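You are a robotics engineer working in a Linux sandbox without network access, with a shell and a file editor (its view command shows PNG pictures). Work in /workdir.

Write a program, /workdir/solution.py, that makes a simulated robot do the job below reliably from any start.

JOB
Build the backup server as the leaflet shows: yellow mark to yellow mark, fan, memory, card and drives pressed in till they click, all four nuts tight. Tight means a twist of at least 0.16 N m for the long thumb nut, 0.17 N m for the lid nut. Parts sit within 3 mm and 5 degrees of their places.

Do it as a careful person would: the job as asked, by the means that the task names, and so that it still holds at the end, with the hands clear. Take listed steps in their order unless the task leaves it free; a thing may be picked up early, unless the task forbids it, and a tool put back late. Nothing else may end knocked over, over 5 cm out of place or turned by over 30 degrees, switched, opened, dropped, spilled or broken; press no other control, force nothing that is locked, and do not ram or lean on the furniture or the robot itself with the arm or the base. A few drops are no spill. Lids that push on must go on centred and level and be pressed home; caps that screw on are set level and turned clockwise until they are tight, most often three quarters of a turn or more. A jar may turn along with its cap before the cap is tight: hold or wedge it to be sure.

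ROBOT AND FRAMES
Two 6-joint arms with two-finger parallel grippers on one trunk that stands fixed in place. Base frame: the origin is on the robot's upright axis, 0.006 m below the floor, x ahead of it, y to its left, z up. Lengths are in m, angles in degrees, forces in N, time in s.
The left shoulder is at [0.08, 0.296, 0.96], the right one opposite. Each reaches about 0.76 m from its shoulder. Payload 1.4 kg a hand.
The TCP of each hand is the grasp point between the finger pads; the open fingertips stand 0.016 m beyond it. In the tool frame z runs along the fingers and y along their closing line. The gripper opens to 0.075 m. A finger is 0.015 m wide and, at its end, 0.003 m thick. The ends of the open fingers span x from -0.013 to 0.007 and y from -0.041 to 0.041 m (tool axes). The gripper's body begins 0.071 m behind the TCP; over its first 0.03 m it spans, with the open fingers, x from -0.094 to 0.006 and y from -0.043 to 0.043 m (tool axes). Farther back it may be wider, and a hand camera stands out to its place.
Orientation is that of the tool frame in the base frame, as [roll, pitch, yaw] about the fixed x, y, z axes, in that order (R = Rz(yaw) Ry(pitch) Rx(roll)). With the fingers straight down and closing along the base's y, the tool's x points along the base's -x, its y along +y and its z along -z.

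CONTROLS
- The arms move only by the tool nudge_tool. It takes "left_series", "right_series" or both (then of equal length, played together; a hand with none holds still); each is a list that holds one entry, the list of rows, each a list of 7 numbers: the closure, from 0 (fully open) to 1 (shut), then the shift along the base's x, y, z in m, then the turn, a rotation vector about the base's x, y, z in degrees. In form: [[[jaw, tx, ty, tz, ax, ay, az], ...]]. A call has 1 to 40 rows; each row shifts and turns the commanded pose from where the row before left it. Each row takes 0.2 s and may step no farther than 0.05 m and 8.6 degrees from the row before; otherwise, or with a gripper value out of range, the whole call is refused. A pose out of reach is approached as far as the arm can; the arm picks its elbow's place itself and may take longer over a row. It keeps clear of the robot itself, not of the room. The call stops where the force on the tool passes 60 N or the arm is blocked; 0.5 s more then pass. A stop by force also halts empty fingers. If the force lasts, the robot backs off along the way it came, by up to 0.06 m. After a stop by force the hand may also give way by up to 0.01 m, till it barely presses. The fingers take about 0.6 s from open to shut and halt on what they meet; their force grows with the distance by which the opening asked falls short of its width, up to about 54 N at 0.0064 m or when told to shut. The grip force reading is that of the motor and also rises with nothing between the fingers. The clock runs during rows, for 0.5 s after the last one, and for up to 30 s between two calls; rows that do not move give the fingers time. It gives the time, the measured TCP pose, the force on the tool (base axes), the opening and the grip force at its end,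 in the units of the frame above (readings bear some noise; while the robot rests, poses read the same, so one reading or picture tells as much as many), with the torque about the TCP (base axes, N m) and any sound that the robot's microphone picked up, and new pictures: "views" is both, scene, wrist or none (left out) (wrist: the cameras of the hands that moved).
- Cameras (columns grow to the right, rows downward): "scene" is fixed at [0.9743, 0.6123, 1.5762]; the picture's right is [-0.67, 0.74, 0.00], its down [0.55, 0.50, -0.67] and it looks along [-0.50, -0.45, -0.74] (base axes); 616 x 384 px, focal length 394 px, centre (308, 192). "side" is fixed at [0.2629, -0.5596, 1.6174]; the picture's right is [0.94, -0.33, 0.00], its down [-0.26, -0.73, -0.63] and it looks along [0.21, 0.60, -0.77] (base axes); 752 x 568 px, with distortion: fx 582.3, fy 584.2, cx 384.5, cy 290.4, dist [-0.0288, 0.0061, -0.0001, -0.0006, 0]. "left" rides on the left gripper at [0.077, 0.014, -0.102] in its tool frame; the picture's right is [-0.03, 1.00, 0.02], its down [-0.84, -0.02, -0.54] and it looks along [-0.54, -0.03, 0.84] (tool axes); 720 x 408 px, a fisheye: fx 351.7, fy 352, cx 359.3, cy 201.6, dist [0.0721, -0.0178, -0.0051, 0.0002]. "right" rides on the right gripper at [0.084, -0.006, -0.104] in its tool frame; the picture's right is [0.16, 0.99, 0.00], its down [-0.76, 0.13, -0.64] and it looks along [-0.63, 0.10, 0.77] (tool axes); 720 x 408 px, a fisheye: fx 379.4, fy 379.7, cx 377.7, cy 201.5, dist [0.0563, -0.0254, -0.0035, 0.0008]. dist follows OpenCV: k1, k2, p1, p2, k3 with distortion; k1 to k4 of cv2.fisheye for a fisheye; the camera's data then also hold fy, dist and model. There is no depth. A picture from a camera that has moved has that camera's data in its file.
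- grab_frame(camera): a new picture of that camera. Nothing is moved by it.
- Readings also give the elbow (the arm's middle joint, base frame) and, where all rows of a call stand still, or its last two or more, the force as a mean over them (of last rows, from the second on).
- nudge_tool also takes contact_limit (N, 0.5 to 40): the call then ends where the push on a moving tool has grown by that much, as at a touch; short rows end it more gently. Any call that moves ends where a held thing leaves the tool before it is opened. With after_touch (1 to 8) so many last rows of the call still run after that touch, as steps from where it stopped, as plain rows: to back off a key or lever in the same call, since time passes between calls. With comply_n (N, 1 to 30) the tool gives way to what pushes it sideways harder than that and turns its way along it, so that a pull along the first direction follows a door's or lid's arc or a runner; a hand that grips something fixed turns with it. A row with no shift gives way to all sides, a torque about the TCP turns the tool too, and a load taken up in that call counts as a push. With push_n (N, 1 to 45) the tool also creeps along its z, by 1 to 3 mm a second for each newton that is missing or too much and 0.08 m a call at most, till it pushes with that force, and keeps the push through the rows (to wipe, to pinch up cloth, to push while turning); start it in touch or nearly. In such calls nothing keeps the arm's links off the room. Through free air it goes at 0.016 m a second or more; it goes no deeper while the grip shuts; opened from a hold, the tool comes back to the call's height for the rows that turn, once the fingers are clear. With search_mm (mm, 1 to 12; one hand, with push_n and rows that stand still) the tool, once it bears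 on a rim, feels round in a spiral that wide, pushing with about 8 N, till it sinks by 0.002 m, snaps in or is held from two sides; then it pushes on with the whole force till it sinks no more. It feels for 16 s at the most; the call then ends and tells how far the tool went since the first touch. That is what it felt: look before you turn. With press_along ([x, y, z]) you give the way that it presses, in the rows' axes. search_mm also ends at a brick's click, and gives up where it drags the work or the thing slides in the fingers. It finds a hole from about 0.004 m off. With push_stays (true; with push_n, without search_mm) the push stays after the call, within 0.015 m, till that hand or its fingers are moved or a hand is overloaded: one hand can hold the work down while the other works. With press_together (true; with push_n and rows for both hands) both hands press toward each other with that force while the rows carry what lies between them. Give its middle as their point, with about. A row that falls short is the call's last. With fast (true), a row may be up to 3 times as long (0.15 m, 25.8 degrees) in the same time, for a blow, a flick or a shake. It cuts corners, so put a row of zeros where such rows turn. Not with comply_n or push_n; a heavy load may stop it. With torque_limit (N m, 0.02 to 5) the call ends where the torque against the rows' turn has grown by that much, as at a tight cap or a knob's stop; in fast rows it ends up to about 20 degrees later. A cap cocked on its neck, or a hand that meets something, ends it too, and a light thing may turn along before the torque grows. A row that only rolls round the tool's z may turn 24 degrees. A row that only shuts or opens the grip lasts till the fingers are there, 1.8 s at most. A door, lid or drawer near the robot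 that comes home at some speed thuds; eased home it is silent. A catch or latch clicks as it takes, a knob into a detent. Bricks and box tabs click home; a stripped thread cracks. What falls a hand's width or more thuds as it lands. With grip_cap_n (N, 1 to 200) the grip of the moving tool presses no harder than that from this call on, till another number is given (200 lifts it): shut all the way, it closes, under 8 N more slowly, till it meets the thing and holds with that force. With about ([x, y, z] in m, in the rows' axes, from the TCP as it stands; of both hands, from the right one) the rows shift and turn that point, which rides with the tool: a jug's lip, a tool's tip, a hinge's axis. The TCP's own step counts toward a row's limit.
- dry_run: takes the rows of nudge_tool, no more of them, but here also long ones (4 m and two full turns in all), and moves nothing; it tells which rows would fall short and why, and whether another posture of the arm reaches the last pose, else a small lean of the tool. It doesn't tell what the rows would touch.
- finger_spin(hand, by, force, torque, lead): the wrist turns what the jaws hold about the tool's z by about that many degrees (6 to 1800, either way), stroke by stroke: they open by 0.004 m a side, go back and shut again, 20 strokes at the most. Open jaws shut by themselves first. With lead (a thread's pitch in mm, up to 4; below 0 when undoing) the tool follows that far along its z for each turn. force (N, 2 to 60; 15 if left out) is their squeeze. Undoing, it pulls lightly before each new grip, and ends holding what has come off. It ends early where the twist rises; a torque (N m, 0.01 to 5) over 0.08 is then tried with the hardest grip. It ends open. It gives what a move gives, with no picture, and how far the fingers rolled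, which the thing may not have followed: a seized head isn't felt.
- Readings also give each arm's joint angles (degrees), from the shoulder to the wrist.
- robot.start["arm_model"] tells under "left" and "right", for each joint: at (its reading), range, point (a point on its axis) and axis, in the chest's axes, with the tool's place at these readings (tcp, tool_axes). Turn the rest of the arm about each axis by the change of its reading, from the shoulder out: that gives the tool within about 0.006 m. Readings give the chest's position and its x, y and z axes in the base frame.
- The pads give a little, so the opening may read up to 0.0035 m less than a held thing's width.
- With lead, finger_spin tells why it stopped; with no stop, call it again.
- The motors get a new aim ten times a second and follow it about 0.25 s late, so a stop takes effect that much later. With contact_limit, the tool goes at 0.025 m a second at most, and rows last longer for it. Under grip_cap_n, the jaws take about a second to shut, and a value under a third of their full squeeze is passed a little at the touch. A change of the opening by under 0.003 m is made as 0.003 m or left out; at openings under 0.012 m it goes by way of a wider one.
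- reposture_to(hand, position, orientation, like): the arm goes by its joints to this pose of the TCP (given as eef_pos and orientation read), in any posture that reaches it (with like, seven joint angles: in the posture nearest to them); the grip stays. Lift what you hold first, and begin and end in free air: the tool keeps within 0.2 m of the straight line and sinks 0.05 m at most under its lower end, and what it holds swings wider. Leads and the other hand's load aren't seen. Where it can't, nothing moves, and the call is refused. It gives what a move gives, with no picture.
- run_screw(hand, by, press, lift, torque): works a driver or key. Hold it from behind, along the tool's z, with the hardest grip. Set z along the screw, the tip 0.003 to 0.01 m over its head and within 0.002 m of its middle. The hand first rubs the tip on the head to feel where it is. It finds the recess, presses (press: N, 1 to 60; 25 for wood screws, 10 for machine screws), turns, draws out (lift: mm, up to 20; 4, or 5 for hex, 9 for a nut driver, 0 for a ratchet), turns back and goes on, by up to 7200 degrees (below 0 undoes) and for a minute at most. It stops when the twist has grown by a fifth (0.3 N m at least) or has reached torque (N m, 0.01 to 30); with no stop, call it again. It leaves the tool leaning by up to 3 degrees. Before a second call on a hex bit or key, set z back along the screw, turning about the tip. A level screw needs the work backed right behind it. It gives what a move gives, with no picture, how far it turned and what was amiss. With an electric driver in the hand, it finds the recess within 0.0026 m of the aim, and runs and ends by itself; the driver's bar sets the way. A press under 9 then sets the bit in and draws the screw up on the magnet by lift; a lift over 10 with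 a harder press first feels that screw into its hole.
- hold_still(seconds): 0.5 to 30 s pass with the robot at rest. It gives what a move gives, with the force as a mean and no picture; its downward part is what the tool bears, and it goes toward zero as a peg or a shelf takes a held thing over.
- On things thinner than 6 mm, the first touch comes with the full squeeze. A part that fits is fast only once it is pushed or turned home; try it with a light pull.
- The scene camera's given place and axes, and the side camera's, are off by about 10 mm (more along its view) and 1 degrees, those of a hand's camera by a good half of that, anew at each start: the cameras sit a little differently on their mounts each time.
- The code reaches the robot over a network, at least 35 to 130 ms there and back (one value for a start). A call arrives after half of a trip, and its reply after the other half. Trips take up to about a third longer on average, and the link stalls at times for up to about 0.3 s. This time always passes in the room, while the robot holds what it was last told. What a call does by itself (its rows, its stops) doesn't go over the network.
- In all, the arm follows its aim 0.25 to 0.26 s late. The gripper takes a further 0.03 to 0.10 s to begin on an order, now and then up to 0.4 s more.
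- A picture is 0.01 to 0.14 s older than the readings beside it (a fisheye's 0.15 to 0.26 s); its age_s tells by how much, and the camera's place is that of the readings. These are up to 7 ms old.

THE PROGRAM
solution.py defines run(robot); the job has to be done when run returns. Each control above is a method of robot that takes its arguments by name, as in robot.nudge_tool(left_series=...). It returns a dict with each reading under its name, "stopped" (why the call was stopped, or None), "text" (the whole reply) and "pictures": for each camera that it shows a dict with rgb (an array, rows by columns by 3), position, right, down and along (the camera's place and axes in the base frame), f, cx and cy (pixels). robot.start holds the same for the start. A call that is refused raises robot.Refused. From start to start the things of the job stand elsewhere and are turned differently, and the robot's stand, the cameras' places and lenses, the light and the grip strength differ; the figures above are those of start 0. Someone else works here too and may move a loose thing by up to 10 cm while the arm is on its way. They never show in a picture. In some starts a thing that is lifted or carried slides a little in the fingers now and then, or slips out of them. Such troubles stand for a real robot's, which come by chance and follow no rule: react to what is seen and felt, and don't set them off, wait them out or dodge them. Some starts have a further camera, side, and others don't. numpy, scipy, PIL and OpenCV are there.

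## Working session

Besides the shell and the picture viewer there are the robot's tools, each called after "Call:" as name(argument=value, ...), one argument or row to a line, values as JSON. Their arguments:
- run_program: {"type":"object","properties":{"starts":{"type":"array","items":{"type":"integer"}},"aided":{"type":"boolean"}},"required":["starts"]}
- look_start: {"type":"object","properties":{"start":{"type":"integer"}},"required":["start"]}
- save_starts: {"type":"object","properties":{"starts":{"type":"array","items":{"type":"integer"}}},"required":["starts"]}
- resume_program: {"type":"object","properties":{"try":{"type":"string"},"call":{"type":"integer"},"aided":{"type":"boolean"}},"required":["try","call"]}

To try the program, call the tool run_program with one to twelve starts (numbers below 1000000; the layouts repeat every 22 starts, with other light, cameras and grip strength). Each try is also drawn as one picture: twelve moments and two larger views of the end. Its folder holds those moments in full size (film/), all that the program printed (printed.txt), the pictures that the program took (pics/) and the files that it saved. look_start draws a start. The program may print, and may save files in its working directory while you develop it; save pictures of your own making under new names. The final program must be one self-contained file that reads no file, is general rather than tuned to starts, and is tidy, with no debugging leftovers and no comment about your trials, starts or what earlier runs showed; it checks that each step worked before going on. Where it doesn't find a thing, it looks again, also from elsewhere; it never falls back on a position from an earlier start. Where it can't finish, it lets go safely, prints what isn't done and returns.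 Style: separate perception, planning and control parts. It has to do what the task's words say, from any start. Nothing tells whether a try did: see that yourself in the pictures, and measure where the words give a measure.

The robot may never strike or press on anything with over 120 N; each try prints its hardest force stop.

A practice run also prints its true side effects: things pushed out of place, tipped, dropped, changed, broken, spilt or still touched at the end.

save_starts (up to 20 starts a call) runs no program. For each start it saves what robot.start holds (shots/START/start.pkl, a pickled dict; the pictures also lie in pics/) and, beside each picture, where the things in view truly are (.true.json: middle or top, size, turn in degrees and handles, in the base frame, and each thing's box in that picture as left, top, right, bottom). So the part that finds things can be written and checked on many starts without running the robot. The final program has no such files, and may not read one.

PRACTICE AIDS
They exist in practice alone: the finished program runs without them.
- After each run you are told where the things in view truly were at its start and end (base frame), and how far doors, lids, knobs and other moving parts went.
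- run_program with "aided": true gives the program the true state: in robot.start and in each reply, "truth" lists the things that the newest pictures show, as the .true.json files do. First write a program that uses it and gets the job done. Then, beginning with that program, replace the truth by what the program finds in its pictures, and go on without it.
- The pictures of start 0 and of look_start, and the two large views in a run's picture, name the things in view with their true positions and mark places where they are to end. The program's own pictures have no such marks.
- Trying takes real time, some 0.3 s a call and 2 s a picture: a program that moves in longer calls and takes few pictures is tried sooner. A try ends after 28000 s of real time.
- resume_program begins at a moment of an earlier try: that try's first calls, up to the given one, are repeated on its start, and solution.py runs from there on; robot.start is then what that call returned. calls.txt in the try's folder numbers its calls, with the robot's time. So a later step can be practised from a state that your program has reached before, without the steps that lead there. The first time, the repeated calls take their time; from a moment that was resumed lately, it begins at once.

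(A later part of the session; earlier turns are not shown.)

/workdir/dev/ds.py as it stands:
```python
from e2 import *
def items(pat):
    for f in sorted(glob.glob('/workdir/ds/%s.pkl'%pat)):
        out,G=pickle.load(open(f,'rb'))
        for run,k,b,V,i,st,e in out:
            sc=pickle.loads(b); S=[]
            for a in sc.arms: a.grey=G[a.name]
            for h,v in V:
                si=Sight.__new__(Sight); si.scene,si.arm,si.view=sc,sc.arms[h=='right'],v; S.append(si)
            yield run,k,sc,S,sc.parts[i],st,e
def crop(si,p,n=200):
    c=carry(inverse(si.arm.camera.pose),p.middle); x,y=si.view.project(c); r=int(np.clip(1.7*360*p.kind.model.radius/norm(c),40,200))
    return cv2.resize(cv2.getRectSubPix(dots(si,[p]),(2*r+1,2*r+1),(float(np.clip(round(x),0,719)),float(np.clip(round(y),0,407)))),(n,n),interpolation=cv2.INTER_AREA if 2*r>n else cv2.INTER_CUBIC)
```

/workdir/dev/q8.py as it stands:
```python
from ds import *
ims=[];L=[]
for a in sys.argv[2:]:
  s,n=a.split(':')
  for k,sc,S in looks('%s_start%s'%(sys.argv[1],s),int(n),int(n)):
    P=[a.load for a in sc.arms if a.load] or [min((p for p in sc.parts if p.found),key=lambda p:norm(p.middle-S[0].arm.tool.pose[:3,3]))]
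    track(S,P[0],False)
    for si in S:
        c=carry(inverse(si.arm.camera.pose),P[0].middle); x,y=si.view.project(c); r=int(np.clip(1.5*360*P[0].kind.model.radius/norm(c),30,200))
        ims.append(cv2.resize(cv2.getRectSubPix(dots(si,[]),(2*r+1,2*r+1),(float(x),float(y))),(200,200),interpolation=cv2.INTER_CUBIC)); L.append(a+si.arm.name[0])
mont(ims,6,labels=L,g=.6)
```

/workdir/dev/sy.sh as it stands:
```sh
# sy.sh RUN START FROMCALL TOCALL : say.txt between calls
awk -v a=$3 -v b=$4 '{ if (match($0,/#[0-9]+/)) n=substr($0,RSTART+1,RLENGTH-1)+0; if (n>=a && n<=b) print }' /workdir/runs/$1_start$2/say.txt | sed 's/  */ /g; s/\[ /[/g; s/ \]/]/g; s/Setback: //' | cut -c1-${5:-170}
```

```bash
cd /workdir/dev && sh sy.sh 025 174 395 432 170 | grep -v 'checkpoint\|twist' | sed 's/^ was \[[^]]*\]//' | tail -18;  sh sy.sh 025 172 262 296 190 | grep -v 'checkpoint\|twist' | sed 's/^ was \[[^]]*\]//' | tail -20; python q8.py 025 174:415 174:418 174:422 174:427 172:284 172:291 172:296 2>&1 | tail -1
```

```text
 #397 look r:frame 0.83/264 d0.2 l:frame 0.81/220 d0.7 l:sink 0.88/125 d0.2 r:sink 0.82/80 d0.2 l:nut 0.95/39 d2.7 r:nut 0.76/49 d3.2
 est [1.2 3.7 15. 4.4 -1.5 -0.5] true [2.6 4.5 17.9 39. 17.]
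 strokes 8 z 9.7 9.5 9.7 9.6 9.6 9.6 9.9 9.1
 #411 look r:frame 0.90/237 d0.4 l:frame 0.77/222 d2.4 l:sink 0.85/115 d0.3 r:sink 0.94/52 d0.5 l:nut 1.00/47 d1.3
 est [0.5 -0.9 10.5 -0.8 0.3 -0.2] true [2.6 2.6 13.2 40. 11.]
 strokes 3 z 10.8 10.9 0.6
 #415 look r:frame 0.91/233 d0.4 l:frame 0.80/220 d1.1 l:sink 0.81/129 d0.2 r:sink 1.00/40 d0.6 l:nut 0.96/42 d2.7
 est [4.5 6.3 -0.4 1.9 -1.2 2.5] true [6.2 8.4 3.7 43. 14.]
 #417 look r:frame 0.88/269 d0.2 l:frame 0.80/215 d0.9 l:sink 0.82/119 d0.1 r:sink 0.69/95 d0.2 l:nut 0.98/69 d3.5
 est [5.3 7.5 24.1 2.4 -3.3 1.9] true [5.2 9.3 27.3 43. 14.]
 #419 look r:frame 0.84/253 d0.2 l:frame 0.77/217 d1.0 l:sink 0.77/118 d0.3 r:sink 0.95/58 d3.0 l:nut 1.00/67 d2.4
 est [0.9 -0.8 17.8 -0.1 -0.3 0.] true [2.6 2.6 21.6 41. 11.]
 #420 look r:frame 0.86/252 d0.2 l:frame 0.76/216 d0.1 l:sink 0.78/118 d0.2 r:sink 0.87/59 d2.8 l:nut 1.00/70 d2.2
 est [0.8 -0.8 17.4 -0.1 -0.3 -0.1] true [2.6 2.6 21.6 41. 11.]
 #424 look r:frame 0.88/244 d0.2 l:frame 0.75/219 d0.4 l:sink 0.77/118 d0.6 r:sink 0.95/57 d0.3 l:nut 1.00/69 d14.4
 est [-3.6 -4.7 15.3 -6.5 5.1 -0.6] true [1.7 2.5 18.8 41. 11.]
 #429 look r:frame 0.89/266 d0.3 l:frame 0.79/216 d0.7 l:sink 0.85/134 d0.4 r:sink 0.65/94 d1.6 l:nut 1.00/61 d3.6 r:nut 0.56/55 d3.3
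 est [1.1 -0. 15.2 0.7 -0.5 -0.2] true [3.5 4.5 18.8 41. 19.]
 #271 look l:frame 0.78/184 d0.2 r:frame 0.66/229 d1.5 r:sink 0.99/139 d0.8 l:sink 0.87/145 d0.3 l:nut 0.74/141 d6.4 r:nut 0.77/84 d0.3
 est [4. -9.3 11.1 -3.9 -1.5 2.1] true [4.1 -7.8 13.7 36. 5.]
 #273 look l:frame 0.77/186 d0.1 r:frame 0.64/229 d1.5 r:sink 0.91/143 d0.4 l:sink 0.88/138 d0.1 l:nut 0.83/137 d5.1 r:nut 0.81/88 d1.0
 est [5.2 -7.6 14.4 -2.5 -3.1 1.6] true [4.1 -6.8 16.8 37. 5.]
 #278 look l:frame 0.79/176 d0.2 r:frame 0.66/237 d1.6 r:sink 0.92/138 d0.6 l:sink 0.87/140 d0.2 r:nut 0.87/86 d2.4 l:nut 0.84/129 d1.0
 est [2.5 -6. 16.2 -4.3 1.6 -0.3] true [3.1 -4.6 17.8 35. 4.]
 #283 look l:frame 0.78/180 d0.2 r:frame 0.65/222 d1.2 r:sink 0.94/140 d0.5 l:sink 0.87/140 d0.2 l:nut 0.78/130 d3.4 r:nut 0.90/86 d0.7
 est [2.4 -6.6 11.6 -1.6 -1.2 -0.3] true [3.1 -5.7 13.7 35. 2.]
 #288 look l:frame 0.77/185 d0.2 r:frame 0.64/223 d0.6 r:sink 0.92/138 d0.6 l:sink 0.87/153 d0.3 r:nut 0.89/85 d0.8 l:nut 0.73/130 d4.0
 est [2.4 -7. 13.4 -1.9 -1.5 -0.] true [2. -5.7 15.8 35. 3.]
 #293 look l:frame 0.75/188 d0.1 r:frame 0.63/224 d0.3 r:sink 0.93/137 d0.3 l:sink 0.87/148 d0.2 l:nut 0.80/136 d4.6 r:nut 0.82/88 d0.3
 est [2.5 -6.9 14.1 -1.5 -1.3 0.] true [3.1 -5.7 16.8 35. 2.]
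```

```bash
cd /workdir && wc -l src/*.py && cat src/i_grasps.py
```

```text
   245 src/a_geometry.py
   171 src/b_models.py
   217 src/c_view.py
    45 src/cc_colours.py
   272 src/d_belief.py
   287 src/e_scene.py
   146 src/f_charts.py
   163 src/g_survey.py
   234 src/h_paths.py
   177 src/i_grasps.py
   212 src/j_itinerary.py
   193 src/k_frame.py
   173 src/l_rig.py
   270 src/m_hands.py
   214 src/o_fitting.py
    97 src/p_nuts.py
   312 src/z_job.py
  3428 total


# =============================================================================
# Planning: grasps
# =============================================================================

# Tool poses in a thing's axes, the widths between the fingers, and how much worse than the best each is.
Grasps = namedtuple('Grasps', 'poses widths costs')
Hold = namedtuple('Hold', 'arm pose width')
APPROACH = 0.035
PICK_SPREAD, RELEASE_SPREAD = 0.016, 0.007


@lru_cache(maxsize=None)
def grasps_of(arm, kind, scale):
    """All the ways in which the hand can close on a kind of thing."""
    rows = []
    for (middle, width, line, bites, cost), sign, lean in pairs(kind.pinches, SIDES, (*range(-180, 180, 10), -45, 45)):
        along = turn(line, lean)[:3, :3] @ (-X if line is Z else -Z)
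        for rank, bite in enumerate(bites):
            pose = shift(*np.array(middle) * scale * MM + along * (bite * MM - FINGER_REACH))
            pose[:3, :3] = np.array([np.cross(sign * line, along), sign * line, along]).T
            if sign > 0 or not kind.round:
                rows.append((pose, width * scale * MM, cost + 0.5 * rank))
    poses, widths, costs = map(np.array, zip(*rows))
    body = [Body(kind.model, np.eye(4), scale)]
    free = hand_gaps(arm, poses, widths + 3 * MM, body) > -0.5 * MM
    for back in 0.5 * APPROACH, APPROACH:
        free &= hand_gaps(arm, poses @ shift(z=-back), widths + PICK_SPREAD, body) > 0
    return Grasps(poses[free], widths[free], costs[free])


def crowding_costs(arm, poses, costs, openings, bodies, squeeze=0.0):
    """The costs of tool poses (any array of them), raised by how little room there is to come to them."""
    openings, costs = np.broadcast_to(openings, poses.shape[:-2]), costs + np.zeros(poses.shape[:-2])
    for back in 0, 0.7 * APPROACH:
        left = np.isfinite(costs)
        costs[left] += np.where(hand_gaps(arm, poses[left] @ shift(z=-back), openings[left], bodies) > -squeeze, 0, np.inf)
    left = np.isfinite(costs)
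    costs[left] += np.logaddexp(0, -hand_gaps(arm, poses[left], openings[left], bodies, 0.16) / (2.5 * MM))
    return costs


def holding_costs(arm, poses, openings, bodies, rise, squeeze=0.0):
    """How awkward tool poses are to come to, to close or open at, and to rise from."""
    costs = strain(arm, poses) + 0.3 * (strain(arm, poses @ shift(z=-APPROACH), 0.2) + strain(arm, shift(z=rise) @ poses, 0.2))
    return crowding_costs(arm, poses, costs, openings, bodies + [OFF_LIMITS], squeeze)


def slant(poses):
    """How far the fingers are from pointing straight down, in degrees."""
    return np.degrees(np.arccos(np.clip(-poses[..., 2, 2], -1, 1)))


def grasps_for(arm, thing):
    return grasps_of(arm, thing.kind, round(thing.scale * 50) / 50)


def present_hold(arm):
    return Hold(arm, inverse(arm.load.local), arm.opening + 2 * MM)


def twins_of(thing):
    """The turns that leave a thing as it is; a round one's begin where its y is level."""
    up = thing.pose[2, :3]
    return thing.kind.twins @ turn(Z, heading(up) if thing.kind.round else 0)


def squared(kind, local):
    """The pose, in the tool's axes, that a part takes when the pads close on it at a slant."""
    faces = local[:3, :3] * np.sign(local[1, :3])
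    face = unit(Y - local[1, 2] * local[:3, 2]) if kind.round else faces[:, faces[1].argmax()]
    pinched = PADS if abs(face @ local[:3, 2]) > 0.7 else PADS - face * ((PADS - local[:3, 3]) @ face)
    return shift(y=-pinched[1]) @ turned_about(local, pinched, unit(np.cross(face, Y)), angle_between(face, Y))


def opening_for(width):
    return np.minimum(1.15 * width + PICK_SPREAD, FULL_OPENING)


def pick_costs(scene, arm, part, without=()):
    """For each grasp the cost of taking the part from where it lies, and the tool's pose in the part's axes.

    Where the arm cannot come square to the part, it may come tipped or turned a little: the part then gives."""
    grasps, bodies = grasps_for(arm, part), scene.bodies(without=[part, *without])
    costs, poses = np.full(len(grasps.costs), np.inf), grasps.poses.copy()
    pads = part.pose @ twins_of(part)[:, None] @ grasps.poses @ shift(*PADS)
    stiffness = 4 if part.kind is PROCESSOR else 2.5 if part.kind in ON_EDGE else 0.7
    skews = sorted((stiffness * ((tip / 8) ** 2 + (twist / 9) ** 2), tip, twist) for tip, twist in pairs(range(-24, 25, 8), range(-24, 25, 12)))
    for extra, tip, twist in skews:
        if costs.min() > extra + 2:
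            trials = turn(Z, twist) @ pads @ turn(X, tip)
            trials[..., 3] = pads[..., 3]
            trials = trials @ shift(*-PADS)
            found = holding_costs(arm, trials, opening_for(grasps.widths), bodies, 0.035) + np.square(slant(trials) / 60) + extra
            better = found.min(0) < costs
            costs[better], poses[better] = found.min(0)[better], inverse(part.pose) @ trials[found.argmin(0), range(len(costs))][better]
    return scene.varied(costs + grasps.costs), poses


def leverage_costs(seat, poses):
    """How much worse a part goes into its seat with each grasp than with one straight over its middle."""
    off_centre = norm(carry(poses, [FINGERTIPS])[:, 0, :2])
    below_rim = np.maximum(seat.depth - carry(poses, BLADE_CORNERS)[..., 2].min(1) / MM, 0)
    pressing = (off_centre / 0.024) ** (4 if seat.kind in THIN else 2) + np.square(below_rim)
    return np.square(slant(poses) / 18) + (seat.kind is FAN) * (slant(poses) / 32) ** 4 + seat.clicks * pressing


def seat_costs(scene, arm, part, seat, poses, widths):
    """For each twin of the part and each grasp the cost of putting the part into the seat."""
    tools = scene.seat_pose(seat) @ part.kind.twins[:, None] @ poses
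    costs = holding_costs(arm, tools, widths + RELEASE_SPREAD, scene.bodies(without=[part]), (seat.depth + 15) * MM, 3 * MM)
    return costs + leverage_costs(seat, poses)


def widest_stroke(scene, nut, seat):
    """The hold on a nut, and the falling angles about its stud, with which a hand can turn it farthest at a go."""
    bodies, pinch = scene.bodies(without=[nut]), nut.kind.pinches[0]
    angles, options = np.arange(720, 0, -15), []
    for arm, lean in pairs(scene.arms, (0, 8, 16, 25, 34, 42)):
        tips = (pinch.middle[2] * scene.scale - pinch.bites[0]) * MM
        hold = Hold(arm, shift(z=tips) @ turn(Y, 180 - lean) @ shift((3.5 - 0.2 * lean) * MM, 0, -FINGER_REACH),
                    pinch.width * scene.scale * MM)
        poses = scene.seat_pose(seat) @ turn(Z, angles) @ hold.pose
        costs, own = holding_costs(arm, poses, hold.width + PICK_SPREAD, bodies, 0.01), scene.varied(lean / 8)
        for first, last in itertools.combinations(range(len(angles)), 2):
            options.append((own + costs[first:last + 1].sum() / 3 - (last - first), hold, angles[first:last + 1]))
    cost, hold, angles = cheapest(options)
    if not np.isfinite(cost):
        raise Setback(f'no hand can turn the {nut.kind.name}')
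    return hold, angles


def touch_on(scene, part, seat, aside=np.zeros(3)):
    """The hold in which shut fingertips stand best on the top of a part, crosswise if it is narrow."""
    top = shift(*aside + part.kind.model.corners[:, 2].max() * scene.scale * Z)
    poses = top @ turn(Z, range(0, 360, 15))[:, None] @ turn(Y, range(150, 211, 10)) @ shift(z=-FINGER_REACH)
    poses, bodies = poses.reshape(-1, 4, 4), scene.bodies(without=[part])
    costs = np.array([holding_costs(arm, part.pose @ poses, 0.0, bodies, 0.02) for arm in scene.arms])
    costs += np.square(slant(poses) / 12) + 2 * np.square(poses[:, :3, 0] @ unit(np.array(seat.slot, float)))
    if not np.isfinite(costs.min()):
        raise Setback(f'no hand gets to the top of the {part.kind.name}')
    side, index = np.unravel_index(costs.argmin(), costs.shape)
    return Hold(scene.arms[side], poses[index], 0.0)


def rake_costs(scene, arm, part, without=()):
    """The costs of standing the shut fingertips on a loose part in many ways, and the tool's poses in the part's axes."""
    top = part.middle * (1, 1, 0) + ground([part.body()], part.middle + carry(turn(Z, range(0, 360, 45)), [3 * MM * X])).max() * Z
    ways = pairs(range(-30, 31, 15), range(0, 76, 5), (0, -90, 90))
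    poses = shift(*top) @ turn(Z, heading(top - arm.linkage.root)) @ [
        turn(Z, bearing) @ turn(Y, 180 - tilt) @ turn(Z, roll) @ shift(z=-FINGER_REACH) for bearing, tilt, roll in ways]
    costs = holding_costs(arm, poses, 0.0, scene.bodies(without=[part, *without]), 0.03) + np.square(slant(poses) / 40)
    return scene.varied(costs), inverse(part.pose) @ poses


def rake_way(scene, part):
    """The hold with which a part that no hand can take is dragged over level ground to where one can, and that move."""
    arm, bodies = min(scene.arms, key=lambda arm: norm(part.middle - arm.linkage.root)), scene.bodies(without=[part])
    costs, holds = rake_costs(scene, arm, part)
    moves = carry(turn(Z, range(0, 360, 15)), np.outer(np.arange(0, 0.21, 0.01), X))
    foot = thinned(carry(part.pose, part.kind.model.skin * part.scale) * (1, 1, 0), 0.006)
    feet = moves[:, :, None] + foot + np.minimum(0.2 * norm(moves), 0.008)[..., None, None] * unit(foot - foot.mean(0))
    heights = ground(bodies, feet)
    uneven = np.maximum(heights.max(-1) - heights[0, 0].max(), heights[0, 0].min() - heights.min(-1)) > 1.5 * MM
    moves = moves[(np.cumsum(uneven | (scene.overhang(feet).max(-1) > -0.025), axis=1) == 0) & (norm(moves) > 0.035)]
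    options = [(np.inf, None, None)]
    for move in sorted(thinned(moves, 0.035), key=lambda move: norm(part.middle + move - arm.linkage.root))[:16]:
        start = shift(*move) @ part.pose
        hauling = costs + holding_costs(arm, start @ holds, 0.0, bodies, 0.03)
        with scene.belief.on_trial():
            part.put(part.parent, start, AT_REST)
            options.append((hauling.min() / 3 + pick_costs(scene, arm, part)[0].min() + 20 * norm(move), holds[hauling.argmin()], move))
    cost, pose, move = cheapest(options)
    if not np.isfinite(cost):
        raise Setback(f'the {part.kind.name} cannot be drawn within reach')
    return Hold(arm, pose, 0.0), move
```

```bash
cd /workdir && cat src/e_scene.py
```

```text
# =============================================================================
# Perception: keeping track of the scene
# =============================================================================

TABLE_TOP = Model([box((-12, 1000), 1100, (-100, 0), TABLE)], spacing=500)
LEAFLET = Model([box((x, x + 50), 215, (0, min(x + 55, 285)), WHITE) for x in range(0, 350, 50)], spacing=500)

# How far a thing may have slid unnoticed, by what bears it.
ON_TABLE, AT_REST = doubt((10, 10, 0), (0, 0, 4)), doubt((9, 9, 2), (4, 4, 8))
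IN_SEAT = doubt(3, 4)


class Scene:
    """The arms, the table and the things of the job, kept up to date from readings and pictures."""

    def __init__(self, start):
        self.belief = Belief()
        self.arms = [Arm(self.belief, name, start) for name in ('left', 'right')]
        self.size = Numbers(self.belief, [1.0], [0.045])
        self.table = Node(self.belief, None, shift(z=0.74), doubt((0, 0, 12), 0))
        self.frame = Thing(self.belief, FRAME, self.size)
        self.board = Thing(self.belief, PARTS_BOARD, self.size)
        self.lid_board = Thing(self.belief, LID_BOARD, Numbers(self.belief, [1.0], [0.045]))
        self.parts = [Thing(self.belief, seat.kind, self.size) for seat in SEATS]
        self.things = [self.frame, self.board, self.lid_board] + self.parts
        self.sink, self.lid = (part for part in self.parts if part.kind in (SINK, LID))
        self.edge, self.leaflet = shift(0.11), shift(2)
        self.false_finds = []
        self.random, self.variety = np.random.default_rng(0), 0.0

    @property
    def scale(self):
        return self.size.values[0]

    def read(self, reply):
        for arm in self.arms:
            arm.read(reply)

    def varied(self, costs):
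        """Costs with some chance added, so that what has failed is next tried in another way."""
        return costs + self.variety * self.random.random(np.shape(costs))

    def other(self, arm):
        return self.arms[arm is self.arms[0]]

    def bodies(self, without=()):
        """The table and what is known to be on it or in the hands."""
        things = [thing for thing in self.things if thing.found and thing not in without]
        return [thing.body() for thing in things] + [self.leaflet_body(), Body(TABLE_TOP, self.table.pose @ self.edge, 1.0)]

    def leaflet_body(self):
        return Body(LEAFLET, self.table.pose @ self.leaflet, 1.0)

    def overhang(self, points):
        """How far points lie beyond the table's near edge."""
        return (self.edge[:3, 3] - points) @ self.edge[:3, 0]

    def clashes(self, thing, lift):
        """Whether a thing, even that much higher, would take up much of the same room as something else."""
        def share_inside(a, b):
            points = carry(inverse(b.pose) @ a.pose, a.model.skin * a.scale) / b.scale
            return np.mean(b.model.distance(points, 0.01) < 2 * MM)

        own = thing.body()._replace(pose=shift(z=lift) @ thing.pose)
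        others = [other.body() for other in [self.frame] + self.parts if other.found and other is not thing]
        shares = [max(share_inside(own, other), share_inside(other, own)) for other in others]
        pierced = FRAME.model.distance(carry(inverse(self.frame.pose), [thing.middle]) / self.scale, 0.01)[0] < MM
        alike = sum(part.found and part.kind is thing.kind and norm((part.middle - thing.middle)[:2]) < 0.02 for part in self.parts)
        return max(shares + [share_inside(own, self.leaflet_body())]) > 0.3 or thing.kind.round and pierced or alike > 1

    def lose(self, part):
        """Has a part looked for anew, by preference elsewhere."""
        self.false_finds.append((part.kind, part.pose[:3, 3]))
        part.parent = None

    def loose_parts(self):
        return [part for part in self.parts if part.parent in (self.table, self.board)]

    def bearer(self, point):
        """What bears a loose part at a point: the parts board, or else the table."""
        half = PARTS_BOARD.model.corners.max(0) * self.scale - 0.004
        return self.board if self.board.found and (abs(carry(inverse(self.board.pose), point)) < half)[:2].all() else self.table

    def riders(self, thing):
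        return [part for part in self.parts if part.parent is thing]

    def landmarks(self):
        """The frame, and the topmost of the large parts built into it."""
        return [self.frame] + [part for part in (self.sink, self.lid) if part.parent is self.frame][-1:]

    def landmarks_near(self, point):
        things = self.frame, self.board, self.lid_board, self.lid
        return [thing for thing in things if thing.parent in (self.table, self.frame) and norm(thing.middle - point) < 0.25]

    def seat_pose(self, seat):
        """Where a part belongs. The fan's seat goes with the heat sink and the lid nuts' with the lid, which have some play."""
        place, base = np.array(seat.place) * MM * self.scale, {FAN: self.sink, LID_NUT: self.lid}.get(seat.kind)
        if base is None or base.parent is not self.frame:
            return self.frame.pose @ shift(*place)
        place -= np.array(SEATS[self.parts.index(base)].place) * MM * self.scale
        return self.frame.pose @ shift(*base.local[:3, 3]) @ turn(Z, (heading(base.local[:, 0]) + 90) % 180 - 90) @ shift(*place)

    def lean(self, part, seat):
        """By how many degrees a part leans about the slot in which it stands, as told by where its top is."""
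        top = carry(inverse(self.seat_pose(seat)) @ part.pose, part.kind.model.corners[:, 2].max() * self.scale * Z)
        return np.degrees(np.arctan2(top @ unit(np.cross(seat.slot, Z)), top[2]))


class Sight:
    """A picture just taken by an arm's camera, to be compared with the scene."""

    def __init__(self, scene, arm, picture):
        self.scene, self.arm, self.view = scene, arm, View(picture)

    def as_seen(self, bodies):
        to_camera = inverse(self.arm.camera.pose)
        return [body._replace(pose=to_camera @ body.pose) for body in bodies]

    @property
    def hands(self):
        return self.as_seen([arm.body() for arm in self.scene.arms])

    @cached_property
    def past_hands(self):
        """The picture, blanked where the hands are in the way."""
        return np.where(self.view.covered(self.hands)[..., None], np.float32(np.nan), self.view.image)

    def relative(self, node, scaled):
        """A node's pose in the camera's axes, and how its look changes with each unknown."""
        camera, origin = self.arm.camera, node.pose[:3, 3]
        pose = inverse(camera.pose) @ node.pose
        slopes = step_axes(camera.pose).T @ (node.slopes(origin) - camera.slopes(origin))
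        if scaled:
            slopes[:3, node.size.slots] = -pose[:3, 3:] / node.scale
        return pose, slopes

    def believe(self, node, fit, error, scaled=True):
        """Takes a fit into the belief; the error is that of the model."""
        scale = node.scale if scaled else 1

        def measure():
            pose, slopes = self.relative(node, scaled)
            pose[:3, 3] *= scale / node.scale if scaled else 1
            return step_between(pose, fit.pose), slopes

        information = fit.information @ inverse(np.eye(6) + error @ fit.information)
        self.scene.belief.fuse(measure, information, rounds=3 if norm(measure()[0][:3]) > 4 * MM else 1)

    def fit_fingers(self):
        """Learns how the camera sits on the hand."""
        error = doubt(0.4, 0.15)
        covariance = self.scene.belief.doubt(self.relative(self.arm.tool, False)[1]) + error
        hand, = self.as_seen([self.arm.body()])
        start = rough_fit(self.view, hand, [], self.view.image, covariance)
        fit = fine_fit(self.view, hand._replace(pose=start), [], hand.pose, covariance)
        if fit.score > 0.65:
            self.believe(self.arm.tool, fit, error, scaled=False)
        return fit

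    def model_error(self, thing):
        """How far a fit may be off because edges lie a little otherwise than modelled: most of all in depth."""
        middle, radius = carry(inverse(self.arm.camera.pose), thing.middle), thing.kind.model.radius
        blur = (0.2 * MM + 0.0007 * norm(middle)) / radius
        return doubt(0.2, np.degrees(0.6 * blur)) + np.pad(np.outer(middle, middle) * blur ** 2, (0, 3))

    def fit(self, thing, leeway=None):
        """Looks for a thing near where it is believed to be, or a leeway (its parent's axes) farther."""
        covariance = self.scene.belief.doubt(self.relative(thing, True)[1]) + doubt(0.3, 0.2)
        if leeway is not None:
            axes = step_axes(inverse(self.arm.camera.pose) @ thing.base)
            covariance = covariance + axes @ leeway @ axes.T
        body, *others, table = self.as_seen([thing.body()] + self.scene.bodies(without=[thing]))
        others.append(table._replace(pose=table.pose @ shift(z=-0.03)))
        start = rough_fit(self.view, body, others, self.past_hands, covariance)
        return fine_fit(self.view, body._replace(pose=start), others + self.hands, body.pose, covariance + self.model_error(thing))

    def overlap(self, thing, pose):
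        """How well (0 to 1) a thing at a pose accounts for what shows of its telltale colours round about it."""
        view, corners = self.view, carry(pose, thing.kind.model.corners * thing.scale)
        pixels, margin = view.project(corners), 0.02 * view.focal[0] / norm(corners).mean()
        low, high = np.clip([pixels.min(0) - margin, pixels.max(0) + margin], 0, view.size)
        window = np.stack(np.meshgrid(*np.linspace(low, high, 56).T), -1)
        depth, colours = view.drawn([thing.body()._replace(pose=pose)], window)
        behind, backdrop = view.drawn(self.as_seen(self.scene.bodies(without=[thing])) + self.hands, window)
        telltales, inside = TELLTALES[thing.kind], view.inside(window)
        shown = unexplained(tones_of(view, window) - self.arm.grey, backdrop)[inside][:, telltales] / 255
        claimed = np.where(depth < behind + 4 * MM, colours, ROOM)[inside][:, None] == telltales
        return 2 * shown[claimed].sum() / (shown.sum() + claimed.sum() + 1)

    def blankness(self, thing, pose):
        """How little (0 to 1) shows of the rims that a thing at a pose would have within its outline."""
        edges = outline(self.view, thing.body()._replace(pose=pose), self.hands, 700, (1.2,), creases=True)
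        inner = np.equal(*edges.colours[0])
        if inner.sum() < 3:
            return 0.3
        profiles = sample(self.view.image, edges.pixels[inner, None] + edges.across[inner, None] * np.arange(-3, 4)[:, None])
        return 1 / (1 + np.median(norm(np.ptp(profiles, axis=1))) / 20)

    def take(self, thing, fit):
        """Believes a fit that is good enough, and tells whether it was.

        A black thing shows few of its edges, and a lid nut in the other hand is easily taken for the fingers round it."""
        half_hidden = thing.kind is LID_NUT and thing is self.scene.other(self.arm).load
        good = fit.score > (0.36 if thing.kind is FAN else 0.7 if half_hidden else 0.5)
        if good:
            self.believe(thing, fit, self.model_error(thing))
        return good


def match(sights, thing, leeway):
    """How well a thing can be fitted to the pictures, counting each by how much of it shows."""
    scores, weights = [0.5], [10]
    for sight in sights:
        fit = sight.fit(thing, leeway)
        score = (fit.score + sight.overlap(thing, fit.pose)) / 2 if thing.kind in TELLTALES else fit.score
        scores.append(score - sight.blankness(thing, fit.pose) / 4 if thing.kind is LID_NUT else score)
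        weights.append(min(fit.count, 100))
    return np.average(scores, weights=weights)


def reconsider(sights, thing, leeway, trials, margin=0.1, least=0.55):
    """Tries a thing in other poses on its parent, each with its leeway, and keeps one that looks clearly better."""
    options = [(-max(match(sights, thing, leeway) + margin, least), thing.local, 0)]
    for thing.local, wider in trials:
        options.append((-match(sights, thing, wider), thing.local, wider))
    _, thing.local, wider = cheapest(options)
    thing.loosen(wider)


def rolled(part, degrees):
    """A part's pose on its parent, were it turned about its longest line."""
    model = part.kind.model
    return part.local @ turned_about(np.eye(4), model.middle * part.scale, np.eye(3)[np.ptp(model.corners, axis=0).argmax()], degrees)


def catch_slip(sights, arm):
    """Tries a load that fits badly slid and swung far between the pads, and a memory module also edge for edge."""
    thing, trials = arm.load, []
    sights = [sight for sight in sights if sight.arm is arm or thing.kind is not LID_NUT]
    if match(sights, thing, arm.slip(1)) < 0.75:
        slides = [shift(*slide * arm.tool.pose[2, :3] * (-1, 0, -1)) for slide in (0, 0.012)]
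        swings = [turned_about(np.eye(4), PADS, Y, side * angle) for side, angle in pairs(SIDES, (12, 24, 36, 50, 65, 80))]
        trials = [(move @ thing.local, arm.slip(share)) for moves, share in ((slides, 3), (swings, 1.5)) for move in moves]
    trials += [(rolled(thing, 180), arm.slip(1))] * (thing.kind is MEMORY)
    if trials:
        reconsider(sights, thing, arm.slip(1), trials, *(0.16, 0.8) if thing.kind is LID_NUT else ())


def catch_topple(sights, part):
    """Tries a thin part that is believed to stand on its edge lying flat, to either side."""
    trials = []
    for side in SIDES:
        flat = rolled(part, 90 * side)
        drop = np.diff([carry(pose, part.kind.model.corners * part.scale)[:, 2].min() for pose in (part.local, flat)])[0]
        trials += [(shift(*(flat[:3, 2] * share - Z) * drop) @ flat, AT_REST) for share in (0, 1.3)]
    reconsider(sights, part, AT_REST, trials)


def catch_tumble(sights, nut):
    """Tries a lid nut upright and on its side, turned every way: its outline is much the same in all of these."""
    skin, head = nut.kind.model.skin * nut.scale, np.array(nut.kind.pinches[0].middle) * MM
    trials = []
    for lie in np.eye(4), *(turn(Z, range(0, 360, 30)) @ turn(Y, 87)):
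        drop = carry(lie, skin)[:, 2].min() - carry(nut.local, skin)[:, 2].min()
        trials.append((shift(*(carry(nut.local, head) - carry(lie, head))[:2], -drop) @ lie, AT_REST))
    reconsider(sights, nut, AT_REST, trials, least=0.75)


def track(sights, thing, unsteady):
    """Brings a thing's pose up to date, and tells whether it was seen. It may have slid on what bears it."""
    scene = sights[0].scene
    leeway = IN_SEAT if thing.parent is scene.frame else AT_REST if thing in scene.parts else ON_TABLE
    if unsteady and thing.kind in THIN and thing.pose[2, 2] > 0.5:
        catch_topple(sights, thing)
    if unsteady and thing.kind is LID_NUT:
        catch_tumble(sights, thing)
    for arm in scene.arms:
        if arm.load is thing:
            catch_slip(sights, arm)
            leeway = arm.slip(1)
    fits = [(sight.fit(thing, leeway), sight.fit(thing), sight) for sight in sights]
    if any(moved.score > max(fit.score, 0.53) + 0.07 and moved.count > max(0.7 * fit.count, 25) for moved, fit, _ in fits):
        thing.loosen(leeway)
    fits.sort(key=lambda row: -row[0].score * min(row[0].count, 100))
    return any([sight.take(thing, sight.fit(thing)) for *_, sight in fits])
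```

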